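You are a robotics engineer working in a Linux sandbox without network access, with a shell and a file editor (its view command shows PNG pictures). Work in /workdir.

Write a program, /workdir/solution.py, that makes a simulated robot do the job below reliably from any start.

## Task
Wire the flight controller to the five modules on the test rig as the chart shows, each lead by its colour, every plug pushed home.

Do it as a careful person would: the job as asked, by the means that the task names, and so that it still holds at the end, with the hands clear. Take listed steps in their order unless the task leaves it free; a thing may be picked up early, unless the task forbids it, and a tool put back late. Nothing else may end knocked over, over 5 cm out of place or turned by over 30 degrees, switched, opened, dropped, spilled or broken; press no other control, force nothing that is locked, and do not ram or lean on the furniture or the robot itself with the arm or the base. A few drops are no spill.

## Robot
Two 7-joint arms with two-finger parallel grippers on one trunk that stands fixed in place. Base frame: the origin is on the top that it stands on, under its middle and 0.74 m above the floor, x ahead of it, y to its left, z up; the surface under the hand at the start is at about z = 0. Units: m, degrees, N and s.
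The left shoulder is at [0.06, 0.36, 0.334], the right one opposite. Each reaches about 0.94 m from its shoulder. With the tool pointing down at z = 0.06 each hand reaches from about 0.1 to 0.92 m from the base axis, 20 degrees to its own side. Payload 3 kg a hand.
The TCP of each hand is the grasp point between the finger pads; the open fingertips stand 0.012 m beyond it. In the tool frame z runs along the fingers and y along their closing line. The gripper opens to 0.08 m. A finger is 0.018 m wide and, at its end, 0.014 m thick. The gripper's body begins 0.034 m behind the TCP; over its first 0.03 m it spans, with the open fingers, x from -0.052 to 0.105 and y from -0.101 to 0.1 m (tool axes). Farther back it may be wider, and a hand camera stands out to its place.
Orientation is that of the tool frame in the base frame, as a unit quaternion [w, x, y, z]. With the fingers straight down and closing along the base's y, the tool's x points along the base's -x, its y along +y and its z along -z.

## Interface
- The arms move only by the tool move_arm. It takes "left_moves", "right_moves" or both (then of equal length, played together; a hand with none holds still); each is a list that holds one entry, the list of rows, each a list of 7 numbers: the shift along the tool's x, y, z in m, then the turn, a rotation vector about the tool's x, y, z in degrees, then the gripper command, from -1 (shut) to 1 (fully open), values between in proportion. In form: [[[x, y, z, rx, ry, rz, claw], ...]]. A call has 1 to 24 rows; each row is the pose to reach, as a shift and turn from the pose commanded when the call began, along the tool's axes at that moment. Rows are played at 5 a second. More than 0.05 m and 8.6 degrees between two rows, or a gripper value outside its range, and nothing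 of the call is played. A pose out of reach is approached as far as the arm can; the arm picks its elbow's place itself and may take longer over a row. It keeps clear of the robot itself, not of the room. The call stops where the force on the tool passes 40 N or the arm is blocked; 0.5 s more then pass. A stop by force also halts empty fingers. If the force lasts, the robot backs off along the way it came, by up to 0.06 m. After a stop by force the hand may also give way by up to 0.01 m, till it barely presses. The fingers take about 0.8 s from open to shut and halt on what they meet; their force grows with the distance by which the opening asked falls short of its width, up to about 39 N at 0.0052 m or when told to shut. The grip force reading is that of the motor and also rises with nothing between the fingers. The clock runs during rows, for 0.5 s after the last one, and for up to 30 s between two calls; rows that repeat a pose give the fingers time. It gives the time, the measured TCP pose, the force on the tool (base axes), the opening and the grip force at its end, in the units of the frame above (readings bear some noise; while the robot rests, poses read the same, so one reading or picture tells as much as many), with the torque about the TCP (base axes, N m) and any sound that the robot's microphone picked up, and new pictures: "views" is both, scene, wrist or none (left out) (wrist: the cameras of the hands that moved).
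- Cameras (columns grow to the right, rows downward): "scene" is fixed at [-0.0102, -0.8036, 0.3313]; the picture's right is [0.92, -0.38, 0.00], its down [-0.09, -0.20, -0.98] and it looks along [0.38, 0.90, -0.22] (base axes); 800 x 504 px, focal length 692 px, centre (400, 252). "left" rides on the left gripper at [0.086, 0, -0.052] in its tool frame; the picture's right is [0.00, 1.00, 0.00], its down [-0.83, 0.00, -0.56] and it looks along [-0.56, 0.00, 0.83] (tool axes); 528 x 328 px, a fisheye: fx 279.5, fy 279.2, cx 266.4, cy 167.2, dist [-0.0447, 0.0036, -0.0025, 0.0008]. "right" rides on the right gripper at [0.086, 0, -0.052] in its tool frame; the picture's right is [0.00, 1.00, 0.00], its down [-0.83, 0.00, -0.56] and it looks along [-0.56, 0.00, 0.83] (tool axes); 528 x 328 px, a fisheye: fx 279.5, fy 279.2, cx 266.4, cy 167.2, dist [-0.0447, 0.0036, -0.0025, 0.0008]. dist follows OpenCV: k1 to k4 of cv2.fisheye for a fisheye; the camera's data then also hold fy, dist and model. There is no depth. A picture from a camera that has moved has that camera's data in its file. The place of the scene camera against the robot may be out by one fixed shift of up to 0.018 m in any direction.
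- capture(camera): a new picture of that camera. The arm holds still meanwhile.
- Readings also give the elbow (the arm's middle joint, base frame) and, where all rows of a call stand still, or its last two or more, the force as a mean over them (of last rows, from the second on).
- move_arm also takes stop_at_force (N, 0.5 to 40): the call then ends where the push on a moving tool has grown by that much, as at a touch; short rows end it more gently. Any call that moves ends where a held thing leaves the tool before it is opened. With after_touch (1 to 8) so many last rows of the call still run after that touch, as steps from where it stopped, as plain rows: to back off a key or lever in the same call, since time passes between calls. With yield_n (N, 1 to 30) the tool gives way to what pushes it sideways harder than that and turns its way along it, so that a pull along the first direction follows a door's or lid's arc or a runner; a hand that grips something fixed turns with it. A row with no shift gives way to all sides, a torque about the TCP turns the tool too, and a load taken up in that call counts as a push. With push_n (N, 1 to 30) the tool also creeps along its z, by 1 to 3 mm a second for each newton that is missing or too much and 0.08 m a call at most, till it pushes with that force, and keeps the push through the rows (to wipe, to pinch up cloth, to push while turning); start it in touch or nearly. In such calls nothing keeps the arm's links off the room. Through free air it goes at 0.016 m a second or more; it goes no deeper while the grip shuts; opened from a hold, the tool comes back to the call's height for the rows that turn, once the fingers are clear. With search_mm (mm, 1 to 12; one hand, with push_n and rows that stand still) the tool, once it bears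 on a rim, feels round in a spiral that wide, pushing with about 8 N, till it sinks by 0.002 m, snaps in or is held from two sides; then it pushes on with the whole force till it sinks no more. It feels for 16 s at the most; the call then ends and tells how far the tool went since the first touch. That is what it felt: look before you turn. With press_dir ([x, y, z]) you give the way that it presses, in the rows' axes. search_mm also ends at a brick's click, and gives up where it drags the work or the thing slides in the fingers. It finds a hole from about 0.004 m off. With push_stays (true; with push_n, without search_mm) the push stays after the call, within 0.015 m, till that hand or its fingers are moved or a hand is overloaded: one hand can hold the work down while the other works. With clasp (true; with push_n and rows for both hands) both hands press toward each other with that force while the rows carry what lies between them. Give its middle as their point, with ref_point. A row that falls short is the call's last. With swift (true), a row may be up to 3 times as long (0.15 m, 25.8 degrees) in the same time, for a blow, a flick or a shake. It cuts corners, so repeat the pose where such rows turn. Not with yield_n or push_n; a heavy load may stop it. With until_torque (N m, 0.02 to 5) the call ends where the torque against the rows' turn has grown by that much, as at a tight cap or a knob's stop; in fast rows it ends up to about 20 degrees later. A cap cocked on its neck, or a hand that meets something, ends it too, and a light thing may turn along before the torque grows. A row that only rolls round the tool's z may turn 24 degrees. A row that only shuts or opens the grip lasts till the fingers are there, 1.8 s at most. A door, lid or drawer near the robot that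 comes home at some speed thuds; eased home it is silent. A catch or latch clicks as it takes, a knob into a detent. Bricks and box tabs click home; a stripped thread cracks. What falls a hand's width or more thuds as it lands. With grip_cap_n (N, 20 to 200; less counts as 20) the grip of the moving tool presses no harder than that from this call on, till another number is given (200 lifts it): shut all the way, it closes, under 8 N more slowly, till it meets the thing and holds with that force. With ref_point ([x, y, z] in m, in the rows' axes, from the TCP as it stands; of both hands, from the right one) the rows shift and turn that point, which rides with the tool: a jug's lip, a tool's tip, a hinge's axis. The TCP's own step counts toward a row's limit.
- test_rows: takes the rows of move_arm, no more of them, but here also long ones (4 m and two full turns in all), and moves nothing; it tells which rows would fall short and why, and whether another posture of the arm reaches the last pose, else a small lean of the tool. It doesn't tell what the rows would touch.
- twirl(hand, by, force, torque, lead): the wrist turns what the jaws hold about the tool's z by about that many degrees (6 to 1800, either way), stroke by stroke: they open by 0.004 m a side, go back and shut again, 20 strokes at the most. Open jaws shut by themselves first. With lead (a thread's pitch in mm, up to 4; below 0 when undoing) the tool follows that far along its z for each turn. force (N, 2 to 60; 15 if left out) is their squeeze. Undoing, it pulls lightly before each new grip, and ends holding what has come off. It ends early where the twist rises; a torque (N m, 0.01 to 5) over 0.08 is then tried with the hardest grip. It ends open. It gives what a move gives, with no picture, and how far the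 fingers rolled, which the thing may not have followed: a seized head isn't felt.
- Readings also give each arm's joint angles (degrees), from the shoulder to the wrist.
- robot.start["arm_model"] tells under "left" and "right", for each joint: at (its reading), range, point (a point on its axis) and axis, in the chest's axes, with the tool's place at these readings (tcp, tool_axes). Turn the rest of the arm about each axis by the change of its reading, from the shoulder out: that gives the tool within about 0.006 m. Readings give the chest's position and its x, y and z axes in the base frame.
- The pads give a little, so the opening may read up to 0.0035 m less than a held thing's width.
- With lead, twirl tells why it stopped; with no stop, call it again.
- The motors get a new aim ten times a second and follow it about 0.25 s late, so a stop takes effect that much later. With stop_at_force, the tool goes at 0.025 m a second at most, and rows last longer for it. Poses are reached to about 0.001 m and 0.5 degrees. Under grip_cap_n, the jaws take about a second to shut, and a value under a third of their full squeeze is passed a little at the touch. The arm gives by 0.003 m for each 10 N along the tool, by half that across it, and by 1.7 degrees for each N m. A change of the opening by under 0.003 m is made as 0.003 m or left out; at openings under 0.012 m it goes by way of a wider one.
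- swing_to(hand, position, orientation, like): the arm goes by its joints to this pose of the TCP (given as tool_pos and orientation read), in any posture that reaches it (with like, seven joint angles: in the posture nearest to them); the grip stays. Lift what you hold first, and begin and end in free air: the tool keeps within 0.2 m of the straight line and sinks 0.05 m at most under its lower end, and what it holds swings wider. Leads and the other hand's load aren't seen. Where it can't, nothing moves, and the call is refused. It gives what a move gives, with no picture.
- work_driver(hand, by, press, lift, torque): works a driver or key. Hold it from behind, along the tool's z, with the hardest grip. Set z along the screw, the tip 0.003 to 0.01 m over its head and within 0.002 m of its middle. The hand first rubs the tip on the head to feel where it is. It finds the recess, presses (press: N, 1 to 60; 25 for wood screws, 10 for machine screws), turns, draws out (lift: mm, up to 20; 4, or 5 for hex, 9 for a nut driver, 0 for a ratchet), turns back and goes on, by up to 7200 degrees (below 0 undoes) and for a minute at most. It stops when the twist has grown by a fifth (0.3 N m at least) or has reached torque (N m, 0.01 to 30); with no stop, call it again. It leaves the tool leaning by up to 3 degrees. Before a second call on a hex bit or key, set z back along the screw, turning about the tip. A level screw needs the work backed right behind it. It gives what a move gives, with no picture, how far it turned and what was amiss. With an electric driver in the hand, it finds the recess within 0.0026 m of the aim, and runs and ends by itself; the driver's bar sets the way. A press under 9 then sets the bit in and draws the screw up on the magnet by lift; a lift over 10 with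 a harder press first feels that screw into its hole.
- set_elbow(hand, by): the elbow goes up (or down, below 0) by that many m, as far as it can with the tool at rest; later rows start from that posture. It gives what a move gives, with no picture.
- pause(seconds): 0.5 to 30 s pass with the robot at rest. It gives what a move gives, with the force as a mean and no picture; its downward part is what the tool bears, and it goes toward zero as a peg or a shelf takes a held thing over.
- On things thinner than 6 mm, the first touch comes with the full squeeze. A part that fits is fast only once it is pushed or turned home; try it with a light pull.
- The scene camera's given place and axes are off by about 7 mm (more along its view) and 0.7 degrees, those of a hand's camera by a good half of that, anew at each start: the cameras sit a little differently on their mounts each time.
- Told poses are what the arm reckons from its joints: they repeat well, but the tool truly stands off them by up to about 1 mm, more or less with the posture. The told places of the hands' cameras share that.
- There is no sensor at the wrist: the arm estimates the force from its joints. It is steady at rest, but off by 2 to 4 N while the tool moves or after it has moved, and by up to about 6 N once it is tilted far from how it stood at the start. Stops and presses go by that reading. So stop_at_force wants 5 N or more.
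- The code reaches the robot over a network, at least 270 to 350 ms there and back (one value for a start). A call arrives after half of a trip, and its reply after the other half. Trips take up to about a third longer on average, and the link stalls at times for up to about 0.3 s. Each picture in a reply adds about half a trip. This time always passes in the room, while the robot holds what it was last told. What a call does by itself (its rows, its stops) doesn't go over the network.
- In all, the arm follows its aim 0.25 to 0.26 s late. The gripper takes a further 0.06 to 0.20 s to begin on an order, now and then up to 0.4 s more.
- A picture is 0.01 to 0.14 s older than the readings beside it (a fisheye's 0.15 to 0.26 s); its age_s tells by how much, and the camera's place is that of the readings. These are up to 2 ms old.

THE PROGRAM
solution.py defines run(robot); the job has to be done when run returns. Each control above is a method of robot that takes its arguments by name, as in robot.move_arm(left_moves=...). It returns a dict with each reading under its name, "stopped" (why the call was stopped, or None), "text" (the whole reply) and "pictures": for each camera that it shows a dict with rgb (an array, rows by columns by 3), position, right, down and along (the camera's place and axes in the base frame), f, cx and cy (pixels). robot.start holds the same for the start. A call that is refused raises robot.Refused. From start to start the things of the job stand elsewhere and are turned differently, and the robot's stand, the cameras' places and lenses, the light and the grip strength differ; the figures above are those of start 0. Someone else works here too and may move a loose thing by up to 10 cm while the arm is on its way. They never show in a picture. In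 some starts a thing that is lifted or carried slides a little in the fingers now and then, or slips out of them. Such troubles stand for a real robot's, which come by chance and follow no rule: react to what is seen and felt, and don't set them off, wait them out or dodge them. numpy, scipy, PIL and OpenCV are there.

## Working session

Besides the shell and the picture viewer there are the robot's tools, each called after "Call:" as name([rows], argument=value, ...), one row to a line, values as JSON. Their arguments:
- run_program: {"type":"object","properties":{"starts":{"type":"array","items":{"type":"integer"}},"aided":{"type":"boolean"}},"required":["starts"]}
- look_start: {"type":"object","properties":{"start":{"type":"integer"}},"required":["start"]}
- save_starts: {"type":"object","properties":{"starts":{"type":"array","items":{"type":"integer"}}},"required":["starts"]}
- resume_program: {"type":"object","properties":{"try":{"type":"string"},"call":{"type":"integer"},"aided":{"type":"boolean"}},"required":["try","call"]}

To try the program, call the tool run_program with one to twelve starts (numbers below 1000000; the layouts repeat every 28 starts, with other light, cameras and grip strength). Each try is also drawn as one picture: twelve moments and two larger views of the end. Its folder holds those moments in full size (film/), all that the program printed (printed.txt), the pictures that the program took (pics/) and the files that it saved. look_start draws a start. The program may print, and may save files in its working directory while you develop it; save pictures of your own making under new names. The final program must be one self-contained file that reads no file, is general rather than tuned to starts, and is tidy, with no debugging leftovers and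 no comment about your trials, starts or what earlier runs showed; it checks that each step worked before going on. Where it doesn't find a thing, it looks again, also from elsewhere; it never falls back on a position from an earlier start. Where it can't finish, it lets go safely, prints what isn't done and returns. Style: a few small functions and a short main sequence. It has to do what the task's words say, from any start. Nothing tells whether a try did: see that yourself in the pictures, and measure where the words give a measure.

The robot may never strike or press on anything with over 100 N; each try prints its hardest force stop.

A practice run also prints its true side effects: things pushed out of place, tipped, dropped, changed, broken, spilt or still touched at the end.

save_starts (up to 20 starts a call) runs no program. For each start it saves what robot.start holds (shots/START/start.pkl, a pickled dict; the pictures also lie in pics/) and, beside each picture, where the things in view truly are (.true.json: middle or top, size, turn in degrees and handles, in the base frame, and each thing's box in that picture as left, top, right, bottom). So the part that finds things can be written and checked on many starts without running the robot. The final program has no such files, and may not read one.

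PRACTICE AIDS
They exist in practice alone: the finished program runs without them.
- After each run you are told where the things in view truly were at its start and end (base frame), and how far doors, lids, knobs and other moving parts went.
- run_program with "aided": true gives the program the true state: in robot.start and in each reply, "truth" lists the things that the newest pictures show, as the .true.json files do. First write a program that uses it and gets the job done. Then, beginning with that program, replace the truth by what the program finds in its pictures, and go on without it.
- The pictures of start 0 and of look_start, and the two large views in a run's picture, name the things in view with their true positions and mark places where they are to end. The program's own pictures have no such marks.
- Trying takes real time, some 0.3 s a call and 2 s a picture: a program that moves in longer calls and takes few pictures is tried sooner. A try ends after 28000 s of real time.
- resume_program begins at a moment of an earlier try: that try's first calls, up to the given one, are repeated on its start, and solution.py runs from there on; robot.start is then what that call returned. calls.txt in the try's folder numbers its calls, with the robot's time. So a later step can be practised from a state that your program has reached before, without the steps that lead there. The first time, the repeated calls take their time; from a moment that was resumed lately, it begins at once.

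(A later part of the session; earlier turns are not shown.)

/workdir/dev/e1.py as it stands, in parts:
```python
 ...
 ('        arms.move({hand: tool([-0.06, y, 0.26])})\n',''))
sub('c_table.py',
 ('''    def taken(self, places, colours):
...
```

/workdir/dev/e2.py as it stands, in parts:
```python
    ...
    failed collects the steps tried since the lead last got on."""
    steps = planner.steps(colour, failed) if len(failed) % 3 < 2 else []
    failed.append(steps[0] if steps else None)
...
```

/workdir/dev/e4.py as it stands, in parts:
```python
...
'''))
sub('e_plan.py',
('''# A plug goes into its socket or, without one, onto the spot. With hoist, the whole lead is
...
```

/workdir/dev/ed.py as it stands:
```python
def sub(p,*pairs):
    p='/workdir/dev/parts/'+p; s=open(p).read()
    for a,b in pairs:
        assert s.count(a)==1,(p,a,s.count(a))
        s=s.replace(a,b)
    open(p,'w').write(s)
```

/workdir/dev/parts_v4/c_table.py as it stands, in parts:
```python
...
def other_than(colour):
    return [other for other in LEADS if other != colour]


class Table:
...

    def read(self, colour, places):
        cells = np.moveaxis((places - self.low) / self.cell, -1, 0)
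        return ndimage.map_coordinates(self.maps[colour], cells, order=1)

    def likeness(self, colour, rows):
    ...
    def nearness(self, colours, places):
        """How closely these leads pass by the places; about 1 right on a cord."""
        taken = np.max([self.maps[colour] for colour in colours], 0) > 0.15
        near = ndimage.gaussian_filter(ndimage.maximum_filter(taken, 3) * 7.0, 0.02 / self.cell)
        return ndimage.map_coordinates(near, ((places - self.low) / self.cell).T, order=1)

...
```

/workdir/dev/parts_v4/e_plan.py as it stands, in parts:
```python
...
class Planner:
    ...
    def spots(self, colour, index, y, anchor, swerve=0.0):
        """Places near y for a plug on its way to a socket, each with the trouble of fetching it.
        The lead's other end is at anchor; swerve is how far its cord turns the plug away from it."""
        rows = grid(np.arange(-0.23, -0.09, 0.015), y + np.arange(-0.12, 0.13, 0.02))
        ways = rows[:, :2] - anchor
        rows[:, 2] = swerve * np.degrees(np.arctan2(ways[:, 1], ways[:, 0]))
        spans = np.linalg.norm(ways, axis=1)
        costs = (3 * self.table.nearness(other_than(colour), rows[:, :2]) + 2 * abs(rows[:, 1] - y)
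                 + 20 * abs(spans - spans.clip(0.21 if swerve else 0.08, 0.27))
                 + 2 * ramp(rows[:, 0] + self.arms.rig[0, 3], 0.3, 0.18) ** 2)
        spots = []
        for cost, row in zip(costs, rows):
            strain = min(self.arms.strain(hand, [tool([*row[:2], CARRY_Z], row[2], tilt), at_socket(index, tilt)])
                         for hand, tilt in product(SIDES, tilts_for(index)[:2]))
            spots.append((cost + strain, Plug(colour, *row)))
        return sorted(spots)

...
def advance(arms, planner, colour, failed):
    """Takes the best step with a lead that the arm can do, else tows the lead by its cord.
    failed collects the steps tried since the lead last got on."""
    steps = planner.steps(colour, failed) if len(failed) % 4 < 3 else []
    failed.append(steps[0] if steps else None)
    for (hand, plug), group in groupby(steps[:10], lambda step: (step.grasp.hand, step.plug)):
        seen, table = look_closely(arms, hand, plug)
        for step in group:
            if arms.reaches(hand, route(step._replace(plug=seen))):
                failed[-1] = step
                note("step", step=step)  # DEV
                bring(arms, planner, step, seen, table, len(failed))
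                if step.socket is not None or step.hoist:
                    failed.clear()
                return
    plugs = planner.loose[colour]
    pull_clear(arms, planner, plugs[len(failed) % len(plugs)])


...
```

View /workdir/pics/a.png

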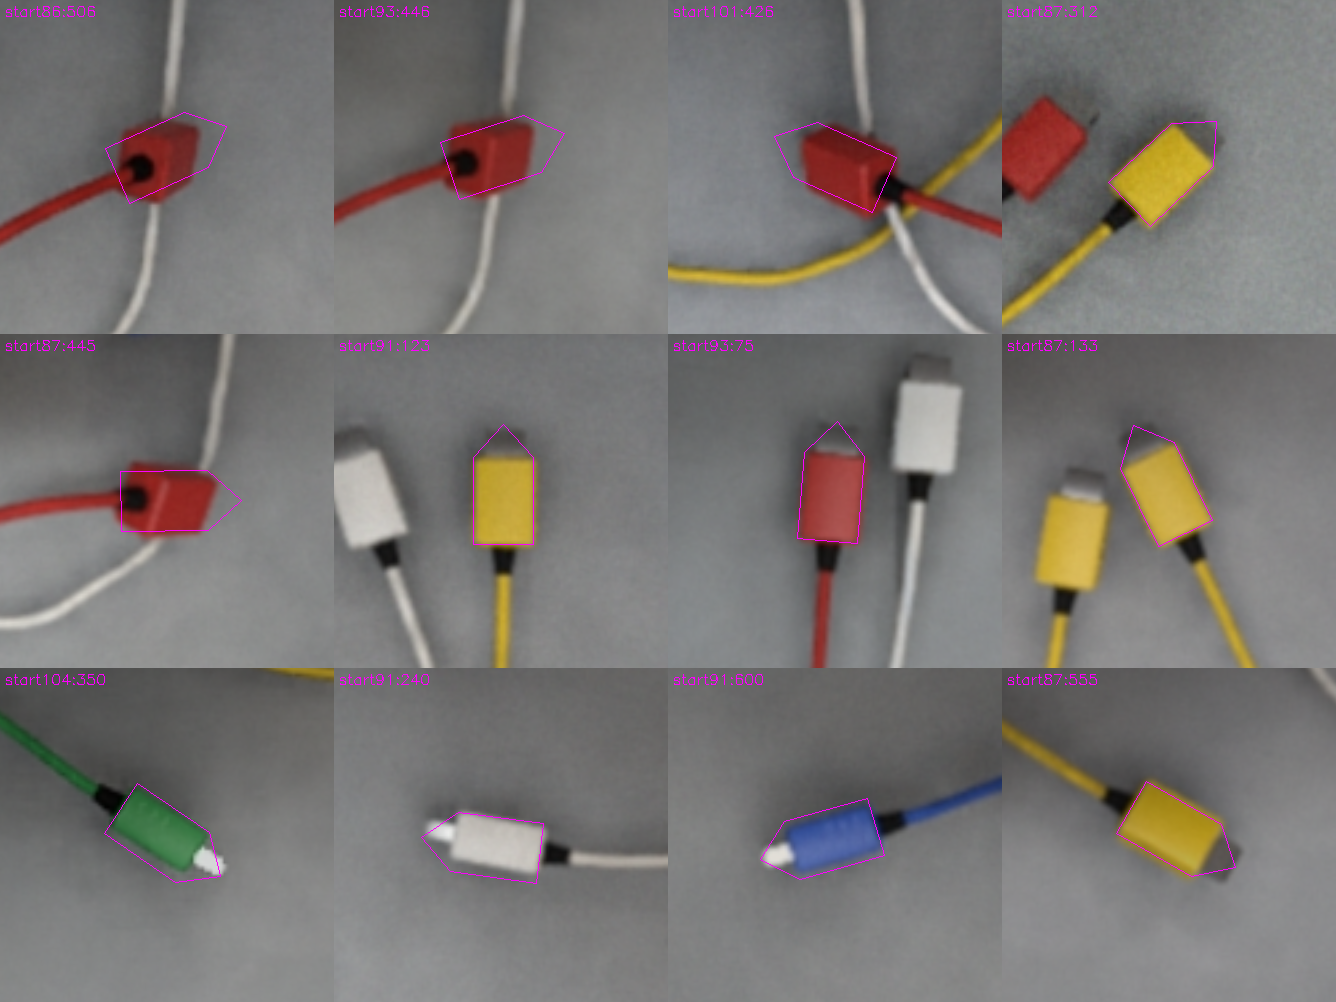

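```bash
cd /workdir && python3 - <<'E'
import sys; sys.path.insert(0,'dev')
from ed import sub
sub('e_plan.py',('''        costs = (3 * self.table.nearness(other_than(colour), rows[:, :2]) + 2 * abs(rows[:, 1] - y)
                 + 20 * abs(spans - spans.clip(0.21 if swerve else 0.08, 0.27))
''','''        track = [rows[:, :2] + ways * share for share in ((-0.1, 0, 0.08, 0.16) if swerve else (0,))]
        costs = (3 * self.table.nearness(other_than(colour), np.array(track)).max(0)
                 + 2 * abs(rows[:, 1] - y) + 60 * abs(spans - spans.clip(0.235 if swerve else 0.08, 0.28))
'''),('len(failed) % 4 < 3','len(failed) % 3 < 2'))
sub('c_table.py',('''        cells = np.moveaxis((places - self.low) / self.cell, -1, 0)
        return ndimage.map_coordinates(self.maps[colour], cells, order=1)
''','''        return ndimage.map_coordinates(self.maps[colour], self.cells(places), order=1)
'''),('''    def read(self, colour, places):''','''    def cells(self, places):
        return np.moveaxis((places - self.low) / self.cell, -1, 0)

    def read(self, colour, places):'''),
('((places - self.low) / self.cell).T','self.cells(places)'))
E
(python3 dev/t6.py $(seq 0 13) > /tmp/a.txt &  python3 dev/t6.py $(seq 14 27) > /tmp/b.txt; wait); cat /tmp/a.txt /tmp/b.txt | cut -c1-170
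```

```text
0 0.00 rR< bL>-20!1.9$5 gL> yR< W8L22(-11,2) W6R Y2R(-9,-13) Y7L G5L(-9,22) G1R B3L(-9,29) B0R25!1.8 R4R(-9,-26) R9L 5s
1 -0.05 gR<-20 rL>$4 bR< yL> W8L22(-11,2) W6R Y7L(-15,10) Y2R G1R(-21,-1) G5L B0R25(-21,4) B3L0 R9L25(-18,-1)$5 R4R0 6s
2 -0.10 rR<$8 bL> wL> gR<-20 Y7L0(-14,10)!1.9 Y2R G1R(-21,-1) G5L W8L22(-20,2) W6R0 B3L(-17,27) B0R25 R4R(-9,-26)$7 R9R0!6.1$7 6s
3 -0.05 bL>!8.4$10 gL<$12 rR< wL> Y7L(-11,10) Y2R W8L22(-20,2) W6R0 G1L(-23,6)!1.8$8 G5L0 B3L(-9,31) B0R25 R4R0(-9,-26) R9L 6s
4 -0.07 bL>-20 rL>$8 yR<-20 wL> G5L(-14,20) G1R Y2R(-9,-13) Y7L W8L22(-20,2) W6R0 B3L(-12,29) B0R25 R9L25(-18,-1)!2.8$7 R4L0 6s
5 -0.05 bL>-10 gR<-20!2.3$6 rL>$5 wL>14 Y7L22(-15,10) Y2R G1R(-21,-1) G5L W8L22(-20,2) W6R0 B3L(-12,29) B0R25 R9L25(-18,-1)$5 R4R0 6s
6 -0.04 bL>-10 gR<-20!2.8$5 wL>14 rL> Y7L0(-15,10) Y2R G1R(-21,-1) G5L W8L22(-20,2) W6R0 B3L(-12,29) B0R25 R9L22(-20,-3) R4R0 6s
7 -0.14 bL>-20 gR<-10$5 rR<$9 wL>$4 Y7L(-9,10) Y2R G1R(-21,0) G5L W8L25(-9,2)!3.1$7 W6L0 B3L(-17,27) B0R25 R4R0(-9,-28)$7 R9R0!4.9$6 5s
8 0.05 bL>-20!1.6 gR<-20$5 rR< yL> W8L22(-15,0) W6R Y7L(-12,10) Y2R G1R(-20,-3) G5L0 B3L(-9,31) B0R25 R4R(-21,-20) R9L 6s
9 -0.05 gL>25!2.2$5 rR<$4 bL>-20 wL> Y7L0(-15,10) Y2R G5L(-14,20) G1R W8L22(-20,2) W6R0 B3L(-12,29) B0R25 R4R0(-18,-22)$5 R9L22!1.5 6s
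10 -0.05 bL>25!6.9$10 gR<-10$5 rR< yL> W8L22(-15,0) W6R0 Y7L(-15,10) Y2R G1R(-21,-1) G5L B3L(-12,29) B0R25 R4R0(-18,-22)$5 R9L22 5s
11 -0.05 gR<-20!2.4$6 bL>-10 rR< yL>-10 W8L22(-11,2) W6R Y7L(-15,10) Y2R G1R(-21,-1) G5L B3L(-12,29) B0R25 R4R0(-18,-22)$5 R9L22!1.6 5s
12 -0.06 bL>-20 gR<-20 rR<$6 wL> Y7L(-15,10) Y2R G1R(-21,-1) G5L W8L22(-20,2) W6R0 B3L(-12,29) B0R25 R4R0(-21,-20)$6 R9L22!3.8$5 5s
13 -0.09 bL>-20 wL> rR>$8 gR<-20 Y7L0(-15,10) Y2R G1R(-21,-1) G5L W8L22(-20,2) W6R0 B3L(-17,27) B0R25 R4R25(-9,-26)$10 R9R0!6.1$7 5s
14 -0.05 bL>-20 gR<-20 rR<$4 wL> Y7L0(-15,10) Y2R G1R(-21,-1) G5L W8L22(-20,2) W6R0 B3L(-12,29) B0R25 R4R0(-18,-22)$5 R9L22!1.5 6s
15 -0.05 bL>-20 gR<!3.3 rL> wL>14 Y7L0(-15,10) Y2R G1R(-21,-1) G5L W8L22(-20,2) W6R0 B3L(-12,29) B0R25 R9L25(-18,-1)$5 R4R0 6s
16 -0.14 bL>-10 gR<-20 rR<$9 wL> Y7L25(-9,10)!2.5$4 Y2R G1R(-21,0) G5L W8L25(-18,4)!2.8$7 W6L0 B3L(-17,27) B0R25 R4R0(-9,-26)$7 R9R0!5.5$7 6s
17 -0.05 rR<$4 bL>-20 wL> gR<-20 Y7L0(-15,10) Y2R G1R(-21,-1) G5L W8L22(-20,2) W6R0 B3L(-12,29) B0R25 R4R0(-18,-22)$5 R9L22!1.5 6s
18 -0.10 gR<-20$6 bL> rR<$6 wL> Y7L(-14,10) Y2R G1R(-21,-1) G5L W8L22(-20,2) W6R0 B3L(-17,27) B0R25 R4R(-9,-26)$7 R9R0!6.1$7 6s
19 -0.05 bL>-10 gR<-20 rR< wL> Y7L0(-15,10) Y2R G1R(-21,-1) G5L W8L22(-20,2) W6R0 B3L(-12,29) B0R25 R4R0(-18,-22)$5 R9L22!1.5 6s
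20 -0.07 bL>14!4.2$6 gR<-20 rR<$4 wL> Y7L(-15,10) Y2R G1R(-21,-1) G5L W8L22(-20,2) W6R0 B3L(-12,29) B0R25 R4R(-9,-26)$7 R9L25!3.3$4 6s
21 -0.14 bL>-20 gR<-20!3.3$5 wR<$6 rR>14$8 Y7L(-9,10) Y2R G1R(-21,0) G5L W6R0(-9,-28)$4 W8L25!3.8$4 B3L(-17,27) B0R25 R4R(-9,-28)$9 R9R0!4.9$6 6s
22 0.06 gR<-20 bL>-20 rR< wL> Y7L0(-12,10) Y2R G1R(-20,-5) G5L0 W8L22(-21,-3) W6R0 B3L0(-9,31) B0R25 R4R(-21,-20) R9L 6s
23 0.05 bL>-10 gR<$6 rR< wL> Y7L(-12,10) Y2R G1R(-20,-3) G5L0 W8L22(-21,-3) W6R0 B3L(-9,31) B0R25 R4R(-21,-20) R9L 6s
24 -0.05 bL>-10 rR<$4 gL> yL> W8L22(-11,2) W6R Y7L(-15,10) Y2R G5L(-14,20) G1R B3L(-12,29) B0R25 R4R0(-18,-22)$5 R9L22!1.5 5s
25 -0.10 gR>-20$6 rR<$7 bL>-10 wL> Y7L0(-14,10) Y2R W8L22(-18,4) W6R0 B3L(-17,27) B0R25 R4R(-9,-26)$7 R9R0!6.1$7 G1R22(-21,-1) G5L 5s
26 -0.05 gR<-20 rL> bL>-20 wL> Y7L(-15,10) Y2R G1R(-21,-1) G5L W8L22(-20,2) W6R0 B3L(-17,27) B0R25 R9L25(-18,-1)$5 R4R0 5s
27 -0.03 bL>-10 gR<-20 rR< yL> W8L22(-15,0) W6R0 Y7L(-15,10) Y2R G1R(-21,-1) G5L B3L(-12,29) B0R25 R4R(-17,-24) R9L 5s
```

```bash
cd /workdir && ls -la . dev dev/parts && diff -r dev/parts dev/parts_v4; wc -l dev/parts/*
```

```text
.:
total 84
drwxr-xr-x  7 agent agent  4096 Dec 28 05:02 .
drwxr-xr-x 22 root  root   4096 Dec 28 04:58 ..
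drwxr-xr-x  6 agent agent  4096 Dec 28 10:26 dev
drwxr-xr-x  2 agent agent  4096 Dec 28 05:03 pics
drwxr-xr-x 46 agent agent  4096 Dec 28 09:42 runs
drwxr-xr-x 30 agent agent  4096 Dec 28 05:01 shots
-rw-r--r--  1 agent agent 55650 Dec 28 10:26 solution.py
drwxr-xr-x  3 agent agent  4096 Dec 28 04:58 start0

dev:
total 324
drwxr-xr-x 6 agent agent  4096 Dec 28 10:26 .
drwxr-xr-x 7 agent agent  4096 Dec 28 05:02 ..
-rw-r--r-- 1 agent agent   452 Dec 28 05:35 build.py
-rw-r--r-- 1 agent agent  3228 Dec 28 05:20 cal.py
-rw-r--r-- 1 agent agent  1820 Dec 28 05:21 cal2.py
-rw-r--r-- 1 agent agent  1565 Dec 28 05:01 common.py
-rw-r--r-- 1 agent agent   524 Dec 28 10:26 cv.py
-rw-r--r-- 1 agent agent  1742 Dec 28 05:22 det.py
-rw-r--r-- 1 agent agent 20249 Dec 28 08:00 e1.py
-rw-r--r-- 1 agent agent  3657 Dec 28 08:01 e2.py
-rw-r--r-- 1 agent agent  3474 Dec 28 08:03 e3.py
-rw-r--r-- 1 agent agent  3301 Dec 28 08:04 e4.py
-rw-r--r-- 1 agent agent   185 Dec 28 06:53 ed.py
-rw-r--r-- 1 agent agent 19093 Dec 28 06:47 lay.pkl
-rw-r--r-- 1 agent agent  1868 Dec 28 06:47 lay.py
-rw-r--r-- 1 agent agent  2140 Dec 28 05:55 lib.py
-rw-r--r-- 1 agent agent  1894 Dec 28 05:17 m2.py
-rw-r--r-- 1 agent agent  1086 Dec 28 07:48 mkx.py
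-rw-r--r-- 1 agent agent  2165 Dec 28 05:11 motion.py
drwxr-xr-x 2 agent agent  4096 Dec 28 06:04 parts
drwxr-xr-x 2 agent agent  4096 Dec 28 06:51 parts_v2
drwxr-xr-x 2 agent agent  4096 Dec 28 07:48 parts_v3
drwxr-xr-x 2 agent agent  4096 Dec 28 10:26 parts_v4
-rw-r--r-- 1 agent agent   785 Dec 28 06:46 rmap.py
-rw-r--r-- 1 agent agent   510 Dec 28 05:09 show.py
-rw-r--r-- 1 agent agent 53914 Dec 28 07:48 solution_v3.py
-rw-r--r-- 1 agent agent 55650 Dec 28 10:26 solution_v4.py
-rw-r--r-- 1 agent agent   824 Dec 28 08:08 sv.py
-rw-r--r-- 1 agent agent   784 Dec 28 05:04 sweep.py
-rw-r--r-- 1 agent agent  1146 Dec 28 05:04 sweep2.py
-rw-r--r-- 1 agent agent   568 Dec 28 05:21 t.py
-rw-r--r-- 1 agent agent  2244 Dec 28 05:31 t1.py
-rw-r--r-- 1 agent agent  1110 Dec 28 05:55 t2.py
-rw-r--r-- 1 agent agent   462 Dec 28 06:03 t3.py
-rw-r--r-- 1 agent agent   842 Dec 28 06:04 t4.py
-rw-r--r-- 1 agent agent   781 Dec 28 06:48 t5.py
-rw-r--r-- 1 agent agent  2880 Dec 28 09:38 t6.py
-rw-r--r-- 1 agent agent   913 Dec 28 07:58 t7.py
-rw-r--r-- 1 agent agent   562 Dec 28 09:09 t8.py
-rw-r--r-- 1 agent agent  2728 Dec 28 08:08 tl.py
-rw-r--r-- 1 agent agent   324 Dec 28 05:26 v1.py
-rw-r--r-- 1 agent agent  2251 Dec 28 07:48 x_lift.py
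-rw-r--r-- 1 agent agent   582 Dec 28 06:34 x_look.py
-rw-r--r-- 1 agent agent  1227 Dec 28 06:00 x_post.py
-rw-r--r-- 1 agent agent   719 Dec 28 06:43 x_reach.py
-rw-r--r-- 1 agent agent   717 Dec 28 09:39 x_room.py
-rw-r--r-- 1 agent agent   662 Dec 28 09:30 x_tip.py

dev/parts:
total 80
drwxr-xr-x 2 agent agent  4096 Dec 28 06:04 .
drwxr-xr-x 6 agent agent  4096 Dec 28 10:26 ..
-rw-r--r-- 1 agent agent  5896 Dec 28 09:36 a_base.py
-rw-r--r-- 1 agent agent 13929 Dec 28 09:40 b_arms.py
-rw-r--r-- 1 agent agent  5131 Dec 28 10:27 c_table.py
-rw-r--r-- 1 agent agent 15823 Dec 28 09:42 d_hand.py
-rw-r--r-- 1 agent agent 16527 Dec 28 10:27 e_plan.py
-rw-r--r-- 1 agent agent  3165 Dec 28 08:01 z_dev.py
diff -r dev/parts/c_table.py dev/parts_v4/c_table.py
38,40d37
<     def cells(self, places):
<         return np.moveaxis((places - self.low) / self.cell, -1, 0)
< 
42c39,40
<         return ndimage.map_coordinates(self.maps[colour], self.cells(places), order=1)
---
>         cells = np.moveaxis((places - self.low) / self.cell, -1, 0)
>         return ndimage.map_coordinates(self.maps[colour], cells, order=1)
76c74
<         return ndimage.map_coordinates(near, self.cells(places), order=1)
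---
>         return ndimage.map_coordinates(near, ((places - self.low) / self.cell).T, order=1)
diff -r dev/parts/e_plan.py dev/parts_v4/e_plan.py
119,121c119,120
<         track = [rows[:, :2] + ways * share for share in ((-0.1, 0, 0.08, 0.16) if swerve else (0,))]
<         costs = (3 * self.table.nearness(other_than(colour), np.array(track)).max(0)
<                  + 2 * abs(rows[:, 1] - y) + 60 * abs(spans - spans.clip(0.235 if swerve else 0.08, 0.28))
---
>         costs = (3 * self.table.nearness(other_than(colour), rows[:, :2]) + 2 * abs(rows[:, 1] - y)
>                  + 20 * abs(spans - spans.clip(0.21 if swerve else 0.08, 0.27))
243c242
<     steps = planner.steps(colour, failed) if len(failed) % 3 < 2 else []
---
>     steps = planner.steps(colour, failed) if len(failed) % 4 < 3 else []
  147 dev/parts/a_base.py
  279 dev/parts/b_arms.py
  101 dev/parts/c_table.py
  321 dev/parts/d_hand.py
  316 dev/parts/e_plan.py
   52 dev/parts/z_dev.py
 1216 total
```

```bash
cd /workdir && cat dev/parts/a_base.py dev/parts/b_arms.py
```

```text
"""Wires the flight controller to the five modules on the test rig as the chart shows.

All places are in the rig's frame: x points into the sockets, whose faces lie at x = 0,
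y to the left and z up from the table. Lengths are in metres, angles in degrees.
"""
from collections import Counter, namedtuple
from functools import cache
from itertools import groupby, product

import cv2
import numpy as np
from scipy import ndimage
from scipy.optimize import least_squares
from scipy.spatial.transform import Rotation

SIDES = {"left": 1, "right": -1}
OTHER = {"left": "right", "right": "left"}
SHOULDERS = {"left": (0.06, 0.36, 0.334), "right": (0.06, -0.36, 0.334)}  # in the base frame
HUES = {"red": 2, "orange": 23, "yellow": 49, "green": 131, "blue": 222, "purple": 270}
LEADS = ("red", "yellow", "green", "blue", "white")

# The rig's sockets from left to right; tilt is how far the hand has to lean back there
# to pass under what stands on the module.
Socket = namedtuple("Socket", "name y tilt")
SOCKETS = (Socket("GPS module", 0.2705, 21), Socket("RADIO", 0.185, 6), Socket("CAM", 0.105, -4),
           Socket("GPS", 0.065, -4), Socket("BAT", 0.025, -4), Socket("RX", -0.015, -4),
           Socket("VTX", -0.055, -4), Socket("CAMERA", -0.135, -4), Socket("VIDEO", -0.21, 16),
           Socket("POWER", -0.285, -4))
SOCKET_Z = 0.036
RIG_END = 0.33

# A plug's frame lies in the middle of its body, with x toward the metal tip.
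HALF_LENGTH, HALF_WIDTH, HALF_HEIGHT = 0.013, 0.009, 0.007
TIP = 0.023
RELIEF_RADIUS = 0.0035


class Setback(Exception):
    """A step did not work; the job goes on from a new look at the table."""


# ---------------------------------------------------------------- geometry

def frame(position, rotation):
    result = np.eye(4)
    result[:3, :3], result[:3, 3] = rotation, position
    return result


def pose(position, yaw=0.0, pitch=0.0):
    return frame(position, Rotation.from_euler("ZY", [yaw, -pitch], degrees=True).as_matrix())


def tool(position, yaw=0.0, tilt=0.0):
    """Pose of a hand whose fingers point down, leaning ahead by tilt, its camera behind."""
    return pose(position, yaw, tilt) @ np.diag([-1.0, 1, -1, 1])


def moved(start, shift):
    return frame(start[:3, 3] + shift, start[:3, :3])


def apply(transform, points):
    return np.asarray(points) @ transform[:3, :3].T + transform[:3, 3]


def row_between(start, goal):
    step = np.linalg.inv(start) @ goal
    return np.r_[step[:3, 3], Rotation.from_matrix(step[:3, :3]).as_rotvec(degrees=True)]


def grid(xs, ys, zs=(0.0,)):
    return np.array(list(product(xs, ys, zs)))


def ramp(value, low, high):
    return np.clip((value - low) / (high - low), 0, 1)


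def maximise(score, start, spread, count=600, rounds=8):
    """Random search that narrows round the best row; score rates many rows at once."""
    random = np.random.default_rng(0)
    best, spread = np.array(start, float), np.array(spread, float)
    for _ in range(rounds):
        rows = np.vstack([best, best + random.uniform(-1, 1, (count, len(best))) * spread])
        scores = score(rows)
        best, spread = rows[scores.argmax()], spread * 0.6
    return best, scores.max()


# ---------------------------------------------------------------- pictures

class View:
    """A hand camera's picture, white-balanced on the table, and the place it was taken from."""

    def __init__(self, hand, picture):
        self.hand, self.lens, self.masks = hand, picture, {}
        axes = np.stack([picture["right"], picture["down"], picture["along"]], 1)
        self.told = self.camera = frame(picture["position"], axes)
        rgb = picture["rgb"].astype(np.float32)
        self.rgb = rgb / np.median(rgb[20:200, 100:430].reshape(-1, 3), 0).clip(1)
        value = self.rgb.max(2)
        ground = ndimage.percentile_filter(value[2::4, 2::4], 58, 15)
        self.contrast = value / (cv2.resize(ground, value.shape[::-1]) + 0.01)

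    def place(self, rig, mount):
        error = frame(mount[:3], Rotation.from_rotvec(mount[3:]).as_matrix())
        self.camera = np.linalg.inv(rig) @ self.told @ error
        return self

    def pixels(self, points):
        x, y, z = np.moveaxis(apply(np.linalg.inv(self.camera), points), -1, 0)
        radius = np.hypot(x, y) + 1e-12
        angle = np.arctan2(radius, z)
        scale = angle * np.polyval([*self.lens["dist"][::-1], 1], angle ** 2) / radius
        return np.stack([self.lens["cx"] + self.lens["f"] * scale * x,
                         self.lens["cy"] + self.lens["fy"] * scale * y], -1)

    def sample(self, image, points):
        u, v = np.moveaxis(self.pixels(points), -1, 0)
        return ndimage.map_coordinates(image, [v, u], order=1)

    def sees(self, points):
        """Whether the points are in the picture and not behind the open fingers."""
        u, v = np.moveaxis(self.pixels(points), -1, 0)
        off = abs(u - self.lens["cx"])
        return (off < 225) & (v > 2) & (v < np.where(off < 65, 290, 220))

    def mask(self, colour):
        """How much each pixel looks like this colour, from 0 to 1."""
        if colour not in self.masks:
            hue, saturation, value = cv2.split(cv2.cvtColor(self.rgb, cv2.COLOR_RGB2HSV))
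            if colour in HUES:
                off = abs((hue - HUES[colour] + 180) % 360 - 180)
                wide = 1.8 if colour in ("green", "blue") else 1
                mask = (ramp(off / wide, 17, 10) * ramp(saturation, 0.2, 0.4)
                        * ramp(value, 0.15, 0.3))
            elif colour == "white":
                mask = ramp(self.contrast, 1.12, 1.33) * ramp(saturation, 0.3, 0.18)
            elif colour == "pale":
                mask = ramp(value, 0.4, 0.65) * ramp(saturation, 0.35, 0.22)
            else:
                mask = ramp(self.contrast, 0.6, 0.35)
            self.masks[colour] = mask.astype(np.float32)
        return self.masks[colour]


# ---------------------------------------------------------------- arms

class Arms:
    """Moves the hands in the rig's frame and keeps the newest readings."""

    def __init__(self, robot):
        self.robot, self.reading = robot, robot.start
        self.rig = np.eye(4)
        self.mounts = {hand: np.zeros(6) for hand in SIDES}
        self.openings = {hand: 0.08 for hand in SIDES}
        self.latched = 0

    def keep(self, reading):
        """Takes a new reading and counts the plugs heard to snap home or pop out."""
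        self.reading = reading
        sounds = " ".join(line for line in reading["text"].splitlines() if line.startswith("heard"))
        self.latched += sounds.count("snap") - sounds.count("pop")

    def at(self, hand):
        turn = Rotation.from_quat(np.roll(self.reading[hand + "_orientation"], -1))
        return np.linalg.inv(self.rig) @ frame(self.reading[hand + "_tool_pos"], turn.as_matrix())

    def force(self, hand):
        return self.reading[hand + "_ft_force"] @ self.rig[:3, :3]

    def width(self, hand):
        return self.reading[hand + "_grip_width"]

    def moves(self, rows):
        return {hand + "_moves": [[[*map(float, row), self.openings[hand] / 0.04 - 1]
                                   for row in rows[hand]]] for hand in rows}

    def play(self, rows, views="none", **options):
        """Plays rows of shifts and turns; tells whether they ran to their end."""
        self.keep(self.robot.move_arm(**self.moves(rows), views=views, **options))
        return not self.reading["stopped"]

    def move(self, goals, step=0.04, rest=0, **options):
        """Takes hands to their goals along straight lines; tells whether they got there."""
        for _ in range(6):
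            ways = {hand: row_between(self.at(hand), goal) for hand, goal in goals.items()}
            count = int(max(max(np.linalg.norm(way[:3]) / step, np.linalg.norm(way[3:]) / 8)
                            for way in ways.values())) + 1
            shares = np.minimum(np.arange(1, count + rest + 1) / count, 1)[:24, None]
            if not self.play({hand: shares * way for hand, way in ways.items()}, **options):
                return False
            if shares[-1] == 1:
                break
        misses = [row_between(self.at(hand), goal) for hand, goal in goals.items()]
        return all(np.linalg.norm(m[:3]) < 0.012 and np.linalg.norm(m[3:]) < 3 for m in misses)

    def shift(self, hand, way, step=0.02, rest=0, **options):
        """Shifts the hand's commanded pose, whatever presses on it."""
        row = np.r_[way @ self.at(hand)[:3, :3], 0, 0, 0]
        count = int(np.linalg.norm(way) / step) + 1
        shares = np.minimum(np.arange(1, count + rest + 1) / count, 1)[:, None]
        return self.play({hand: shares * row}, **options)

    def grip(self, hand, opening):
        self.openings[hand] = opening
        self.play({hand: np.zeros((4, 6))})

    def look(self, goals, **options):
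        """Moves the hands, lets them settle and gives their cameras' views."""
        self.move(goals, rest=3, views="wrist", **options)
        return [View(hand, self.reading["pictures"][hand]).place(self.rig, self.mounts[hand])
                for hand in goals]

    def reaches(self, hand, poses):
        rows = [row_between(self.at(hand), goal) for goal in poses]
        return "every row is in reach" in self.robot.test_rows(**self.moves({hand: rows}))["text"]

    def posture(self, hand, goal):
        """For a pose: how far the wrist is from the shoulder, and the first and last joint's angle."""
        place = self.rig @ goal
        way = apply(place, [0, 0, -0.207]) - SHOULDERS[hand]
        x, y, z = way @ place[:3, :3]
        first = -SIDES[hand] * np.degrees(np.arctan2(way[1], way[0]))
        yaw = np.degrees(np.arctan2(-place[0, 1], place[1, 1]))
        return np.hypot(np.hypot(x, y) - 0.088, z), first, first + SIDES[hand] * yaw

    def strain(self, hand, poses):
        """The trouble that the arm has with these poses: 0 where it is at ease, 6 at its limits."""
        span, _, last = np.array([self.posture(hand, goal) for goal in poses]).T
        parts = np.array([apply(self.rig @ goal, [[0, 0, 0], [0, 0, -0.207]]) for goal in poses])
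        room = np.linalg.norm((parts - SHOULDERS[OTHER[hand]])[..., :2], axis=2).min(1)
        return 6 * max(0, np.max([(0.36 - span) / 0.14, (span - 0.62) / 0.09, (last - 80) / 39,
                                  (0.32 - room) / 0.12])) ** 4

    def within(self, hand, place, near):
        """The nearest place in easy reach, off the other arm and no nearer than this to its own foot."""
        for arm, least, most in ((OTHER[hand], 0.32, np.inf), (hand, near, 0.64)):
            foot = apply(np.linalg.inv(self.rig), SHOULDERS[arm])[:2]
            distance = np.linalg.norm(place - foot)
            place = foot + (place - foot) / distance * np.clip(distance, least, most)
        return place

    def over(self, hand, x, y):
        """A pose high above the table, as near to this place as the arm is at ease."""
        return tool([*self.within(hand, (x, y), 0.42), 0.33])

    def swing(self, hand, goal):
        """Goes to a pose high up; the arm, which winds itself up over many moves, is unwound."""
        x, y, z = self.at(hand)[:3, 3]
        if z < 0.25:
            self.move({hand: self.over(hand, x, y)})
        _, first, last = self.posture(hand, goal)
        place = self.rig @ goal
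        turn = np.roll(Rotation.from_matrix(place[:3, :3]).as_quat(), 1)
        try:
            self.keep(self.robot.swing_to(hand=hand, position=place[:3, 3].tolist(),
                                          orientation=turn.tolist(),
                                          like=[first, 0, 0, 125, 0, 60, last]))
        except self.robot.Refused:
            note("refused", hand=hand)  # DEV
            self.move({hand: goal})

    def step_aside(self, hand):
        aside = np.linalg.inv(self.rig) @ tool([0.34, 0.66 * SIDES[hand], 0.33])
        if np.linalg.norm((self.at(hand) - aside)[:3, 3]) > 0.03:
            self.swing(hand, aside)

    def take_turn(self, hand, x, y):
        """Brings one hand high above a place and the other out of its way."""
        self.step_aside(OTHER[hand])
        self.swing(hand, self.over(hand, x, y))


# ---------------------------------------------------------------- the rig

def socket_place(index):
    return np.array([0, SOCKETS[index].y, SOCKET_Z])


def largest_patch(mask, least, bridge=1):
    patches, _ = ndimage.label(ndimage.binary_closing(mask > 0.5, np.ones((bridge, 1))))
    sizes = np.bincount(patches.ravel(), minlength=2)[1:]
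    return patches == sizes.argmax() + 1 if sizes.max() >= least else None


def spot_module(views, colour):
    """Where on the table the module of this colour stands, roughly, or None."""
    x, y = np.meshgrid(np.arange(0.2, 0.6, 0.003), np.arange(-0.65, 0.65, 0.003))
    points = np.stack([x, y, np.full_like(x, 0.045)], -1)
    masks = [view.sample(view.mask(colour), points) * view.sees(points) for view in views]
    patch = largest_patch(max(masks, key=np.sum), 150)
    return None if patch is None else points[patch, :2].mean(0)


def find_rig(arms):
    """Places the rig roughly by its purple RADIO and orange POWER modules."""
    arms.rig = np.eye(4)
    arms.move({hand: frame([*arms.at(hand)[:2, 3], 0.37], arms.at(hand)[:3, :3]) for hand in SIDES})
    radio, power = SOCKETS[1].y, SOCKETS[9].y
    for x, y in ((0.34, -0.05), (0.36, 0.03), (0.36, -0.14), (0.26, -0.05), (0.42, -0.05)):
        views = arms.look({"left": tool([x, y + radio, 0.3]), "right": tool([x, y + power, 0.3])})
        purple, orange = spot_module(views, "purple"), spot_module(views, "orange")
        if purple is None or orange is None:
            continue
        span = purple - orange
        if abs(np.linalg.norm(span) - (radio - power)) < 0.03:
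            middle = pose([*(purple + orange) / 2, 0], np.degrees(np.arctan2(-span[0], span[1])))
            arms.rig = middle @ pose([-0.018, -(radio + power) / 2, 0])
            note("rough", views=views, place=arms.rig[:2, 3], x=x, y=y)  # DEV
            return
    raise Setback("the rig was not found")


def find_socket(view, place, reach):
    """Where a socket's hole and bright rim show on the rig's face, near place, or None."""
    cell = 0.00025
    u, v = view.pixels(place)
    scale = np.linalg.norm(view.pixels(place + cell * np.eye(3)[1:]) - (u, v), axis=1)
    if not (15 < u < 513 and 8 < v < 318) or scale.min() < 0.17:
        return None
    extra = round(reach / cell)
    y, z = np.meshgrid(np.arange(-35 - extra, 36 + extra) * cell,
                       np.arange(-19 - extra, 20 + extra) * cell)
    face = view.sample(view.rgb.mean(2), place + np.stack([0 * y, y, z], -1))
    outside = np.maximum(abs(y) - 0.0064, abs(z) - 0.00265)[extra:-extra, extra:-extra]
    rim, wall = (ramp(outside - edge, -cell / 2, cell / 2) for edge in (0, 0.0009))
    patterns = [ndimage.gaussian_filter(rim + (shade - 1) * wall, 0.75 / scale[::-1])
                for shade in (0, 0.25, 0.5, 1)]
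    match = np.max([cv2.matchTemplate(face, pattern.astype(np.float32), cv2.TM_CCOEFF_NORMED)
                    for pattern in patterns], 0)
    j, i = np.unravel_index(match.argmax(), match.shape)
    if match[j, i] < 0.75 or min(i, j) == 0 or max(i, j) == 2 * extra:
        return None
    peaks = [(a - c) / (2 * (a - 2 * b + c)) for a, b, c in (match[j, i - 1:i + 2], match[j - 1:j + 2, i])]
    return place + np.array([0, i + peaks[0] - extra, j + peaks[1] - extra]) * cell


def fit_rig(arms, views, reaches):
    """Fits the rig's place and the way each camera sits on its hand to views of the sockets."""
    rough = arms.rig

    def adopt(values):
        arms.rig = rough @ pose([values[0], values[1], 0], np.degrees(values[2]))
        arms.mounts = dict(zip(SIDES, values[3:].reshape(2, 6)))
        for view in views:
            view.place(arms.rig, arms.mounts[view.hand])

    def misses(values):
        adopt(values)
        pixels = [view.pixels(place) - pixel for view, place, pixel in sightings]
        return np.r_[np.ravel(pixels), values[3:] * np.tile(np.repeat([75, 43], 3), 2)]

    values = np.concatenate([np.zeros(3), *arms.mounts.values()])
    for reach in reaches:
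        adopt(values)
        sightings = [(view, place, view.pixels(found))
                     for view, place in product(views, map(socket_place, range(len(SOCKETS))))
                     if (found := find_socket(view, place, reach)) is not None]
        values = least_squares(misses, values, loss="soft_l1", f_scale=0.5, x_scale=0.001).x
    good = np.linalg.norm(misses(values)[:-12].reshape(-1, 2), axis=1) < 1.5
    counts = Counter(sighting[0].hand for sighting, fits in zip(sightings, good) if fits)
    note("calibrated", values=values * 1000, counts=counts, total=len(good), rig=arms.rig, mounts=arms.mounts, views=views)  # DEV
    if counts[views[-1].hand] < 10:
        raise Setback("the sockets were not found")


def calibrate(arms):
    """Each hand views the sockets from afar and then from as near as a plug will be held."""
    views = []
    for hand, side in SIDES.items():
        arms.take_turn(hand, -0.06, 0)
        for x, y, z, yaw, tilt in ((-0.075, 0.03, 0.2, 0, -10), (-0.13, 0.2, 0.1, -35, 10),
                                   (-0.065, 0.22, 0.09, 0, 20), (-0.13, 0, 0.1, 35, 10),
                                   (-0.15, 0, 0.12, 0, 25), (-0.07, 0.02, 0.09, 0, 15)):
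            views += arms.look({hand: tool([x, -side * y, z], -side * yaw, tilt)})
        fit_rig(arms, views, (0.018, 0.008, 0.003))
        for index, tilt in ((4, 22), (4 + side, 12), (4 + 2 * side, 22)):
            place = socket_place(index) + [-0.022, 0, 0.008]
            views += arms.look({hand: tool(place, 0, tilt)}, step=0.02)
        fit_rig(arms, views, (0.003,))
        arms.move({hand: tool([-0.06, 0, 0.1], 0, 15)})


# ---------------------------------------------------------------- the chart

def chart_colours(view):
    """The colours of the ten lines under the chart's boxes, from left to right, or None."""
    def on_chart(y, up):
        return np.stack([0.11 + 0.585 * up, y, 0.81 * up], -1)

    y, up = np.meshgrid(np.arange(-0.32, 0.32, 0.001), np.arange(0.14, 0.34, 0.001))
    feet = []
    for colour in ("purple", "orange"):
        box = largest_patch(view.sample(view.mask(colour), on_chart(y, up)), 400, 15)
        if box is None:
            return None
        feet.append([y[box].mean(), np.percentile(up[box], 2)])
    share, below = np.meshgrid(np.arange(-0.23, 1.07, 0.002), np.linspace(0.007, 0.013, 7))
    line = feet[0] + share[..., None] * np.subtract(feet[1], feet[0])
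    strip = on_chart(line[..., 0], line[..., 1] - below)
    shade = view.sample(view.rgb.min(2), strip).mean(0)
    ink = shade < 0.88 * ndimage.percentile_filter(shade, 80, 61)
    lines, _ = ndimage.label(ndimage.binary_closing(ink, np.ones(13)))
    colours = []
    for part, in ndimage.find_objects(lines):
        shares = {c: view.sample(view.mask(c), strip[:, part]).mean() for c in LEADS if c in HUES}
        colours.append(max(shares, key=shares.get) if max(shares.values()) > 0.2 else "white")
    note("chart", colours=colours, views=[view])  # DEV
    if sorted(colours[2:7]) == sorted(colours[:2] + colours[7:]) == sorted(LEADS):
        return colours
    return None


def read_chart(arms):
    """The colour of the lead that the chart shows for each socket."""
    for hand, y, z in (("right", 0, 0.32), ("right", -0.04, 0.3), ("left", 0, 0.32),
                       ("left", 0.05, 0.3), ("right", 0.08, 0.35), ("left", -0.08, 0.35)):
        arms.take_turn(hand, -0.06, y)
        wiring = chart_colours(*arms.look({hand: tool([0.02, y, z], 0, 26)}))
        if wiring:
            return wiring
    raise Setback("the chart could not be read")
```

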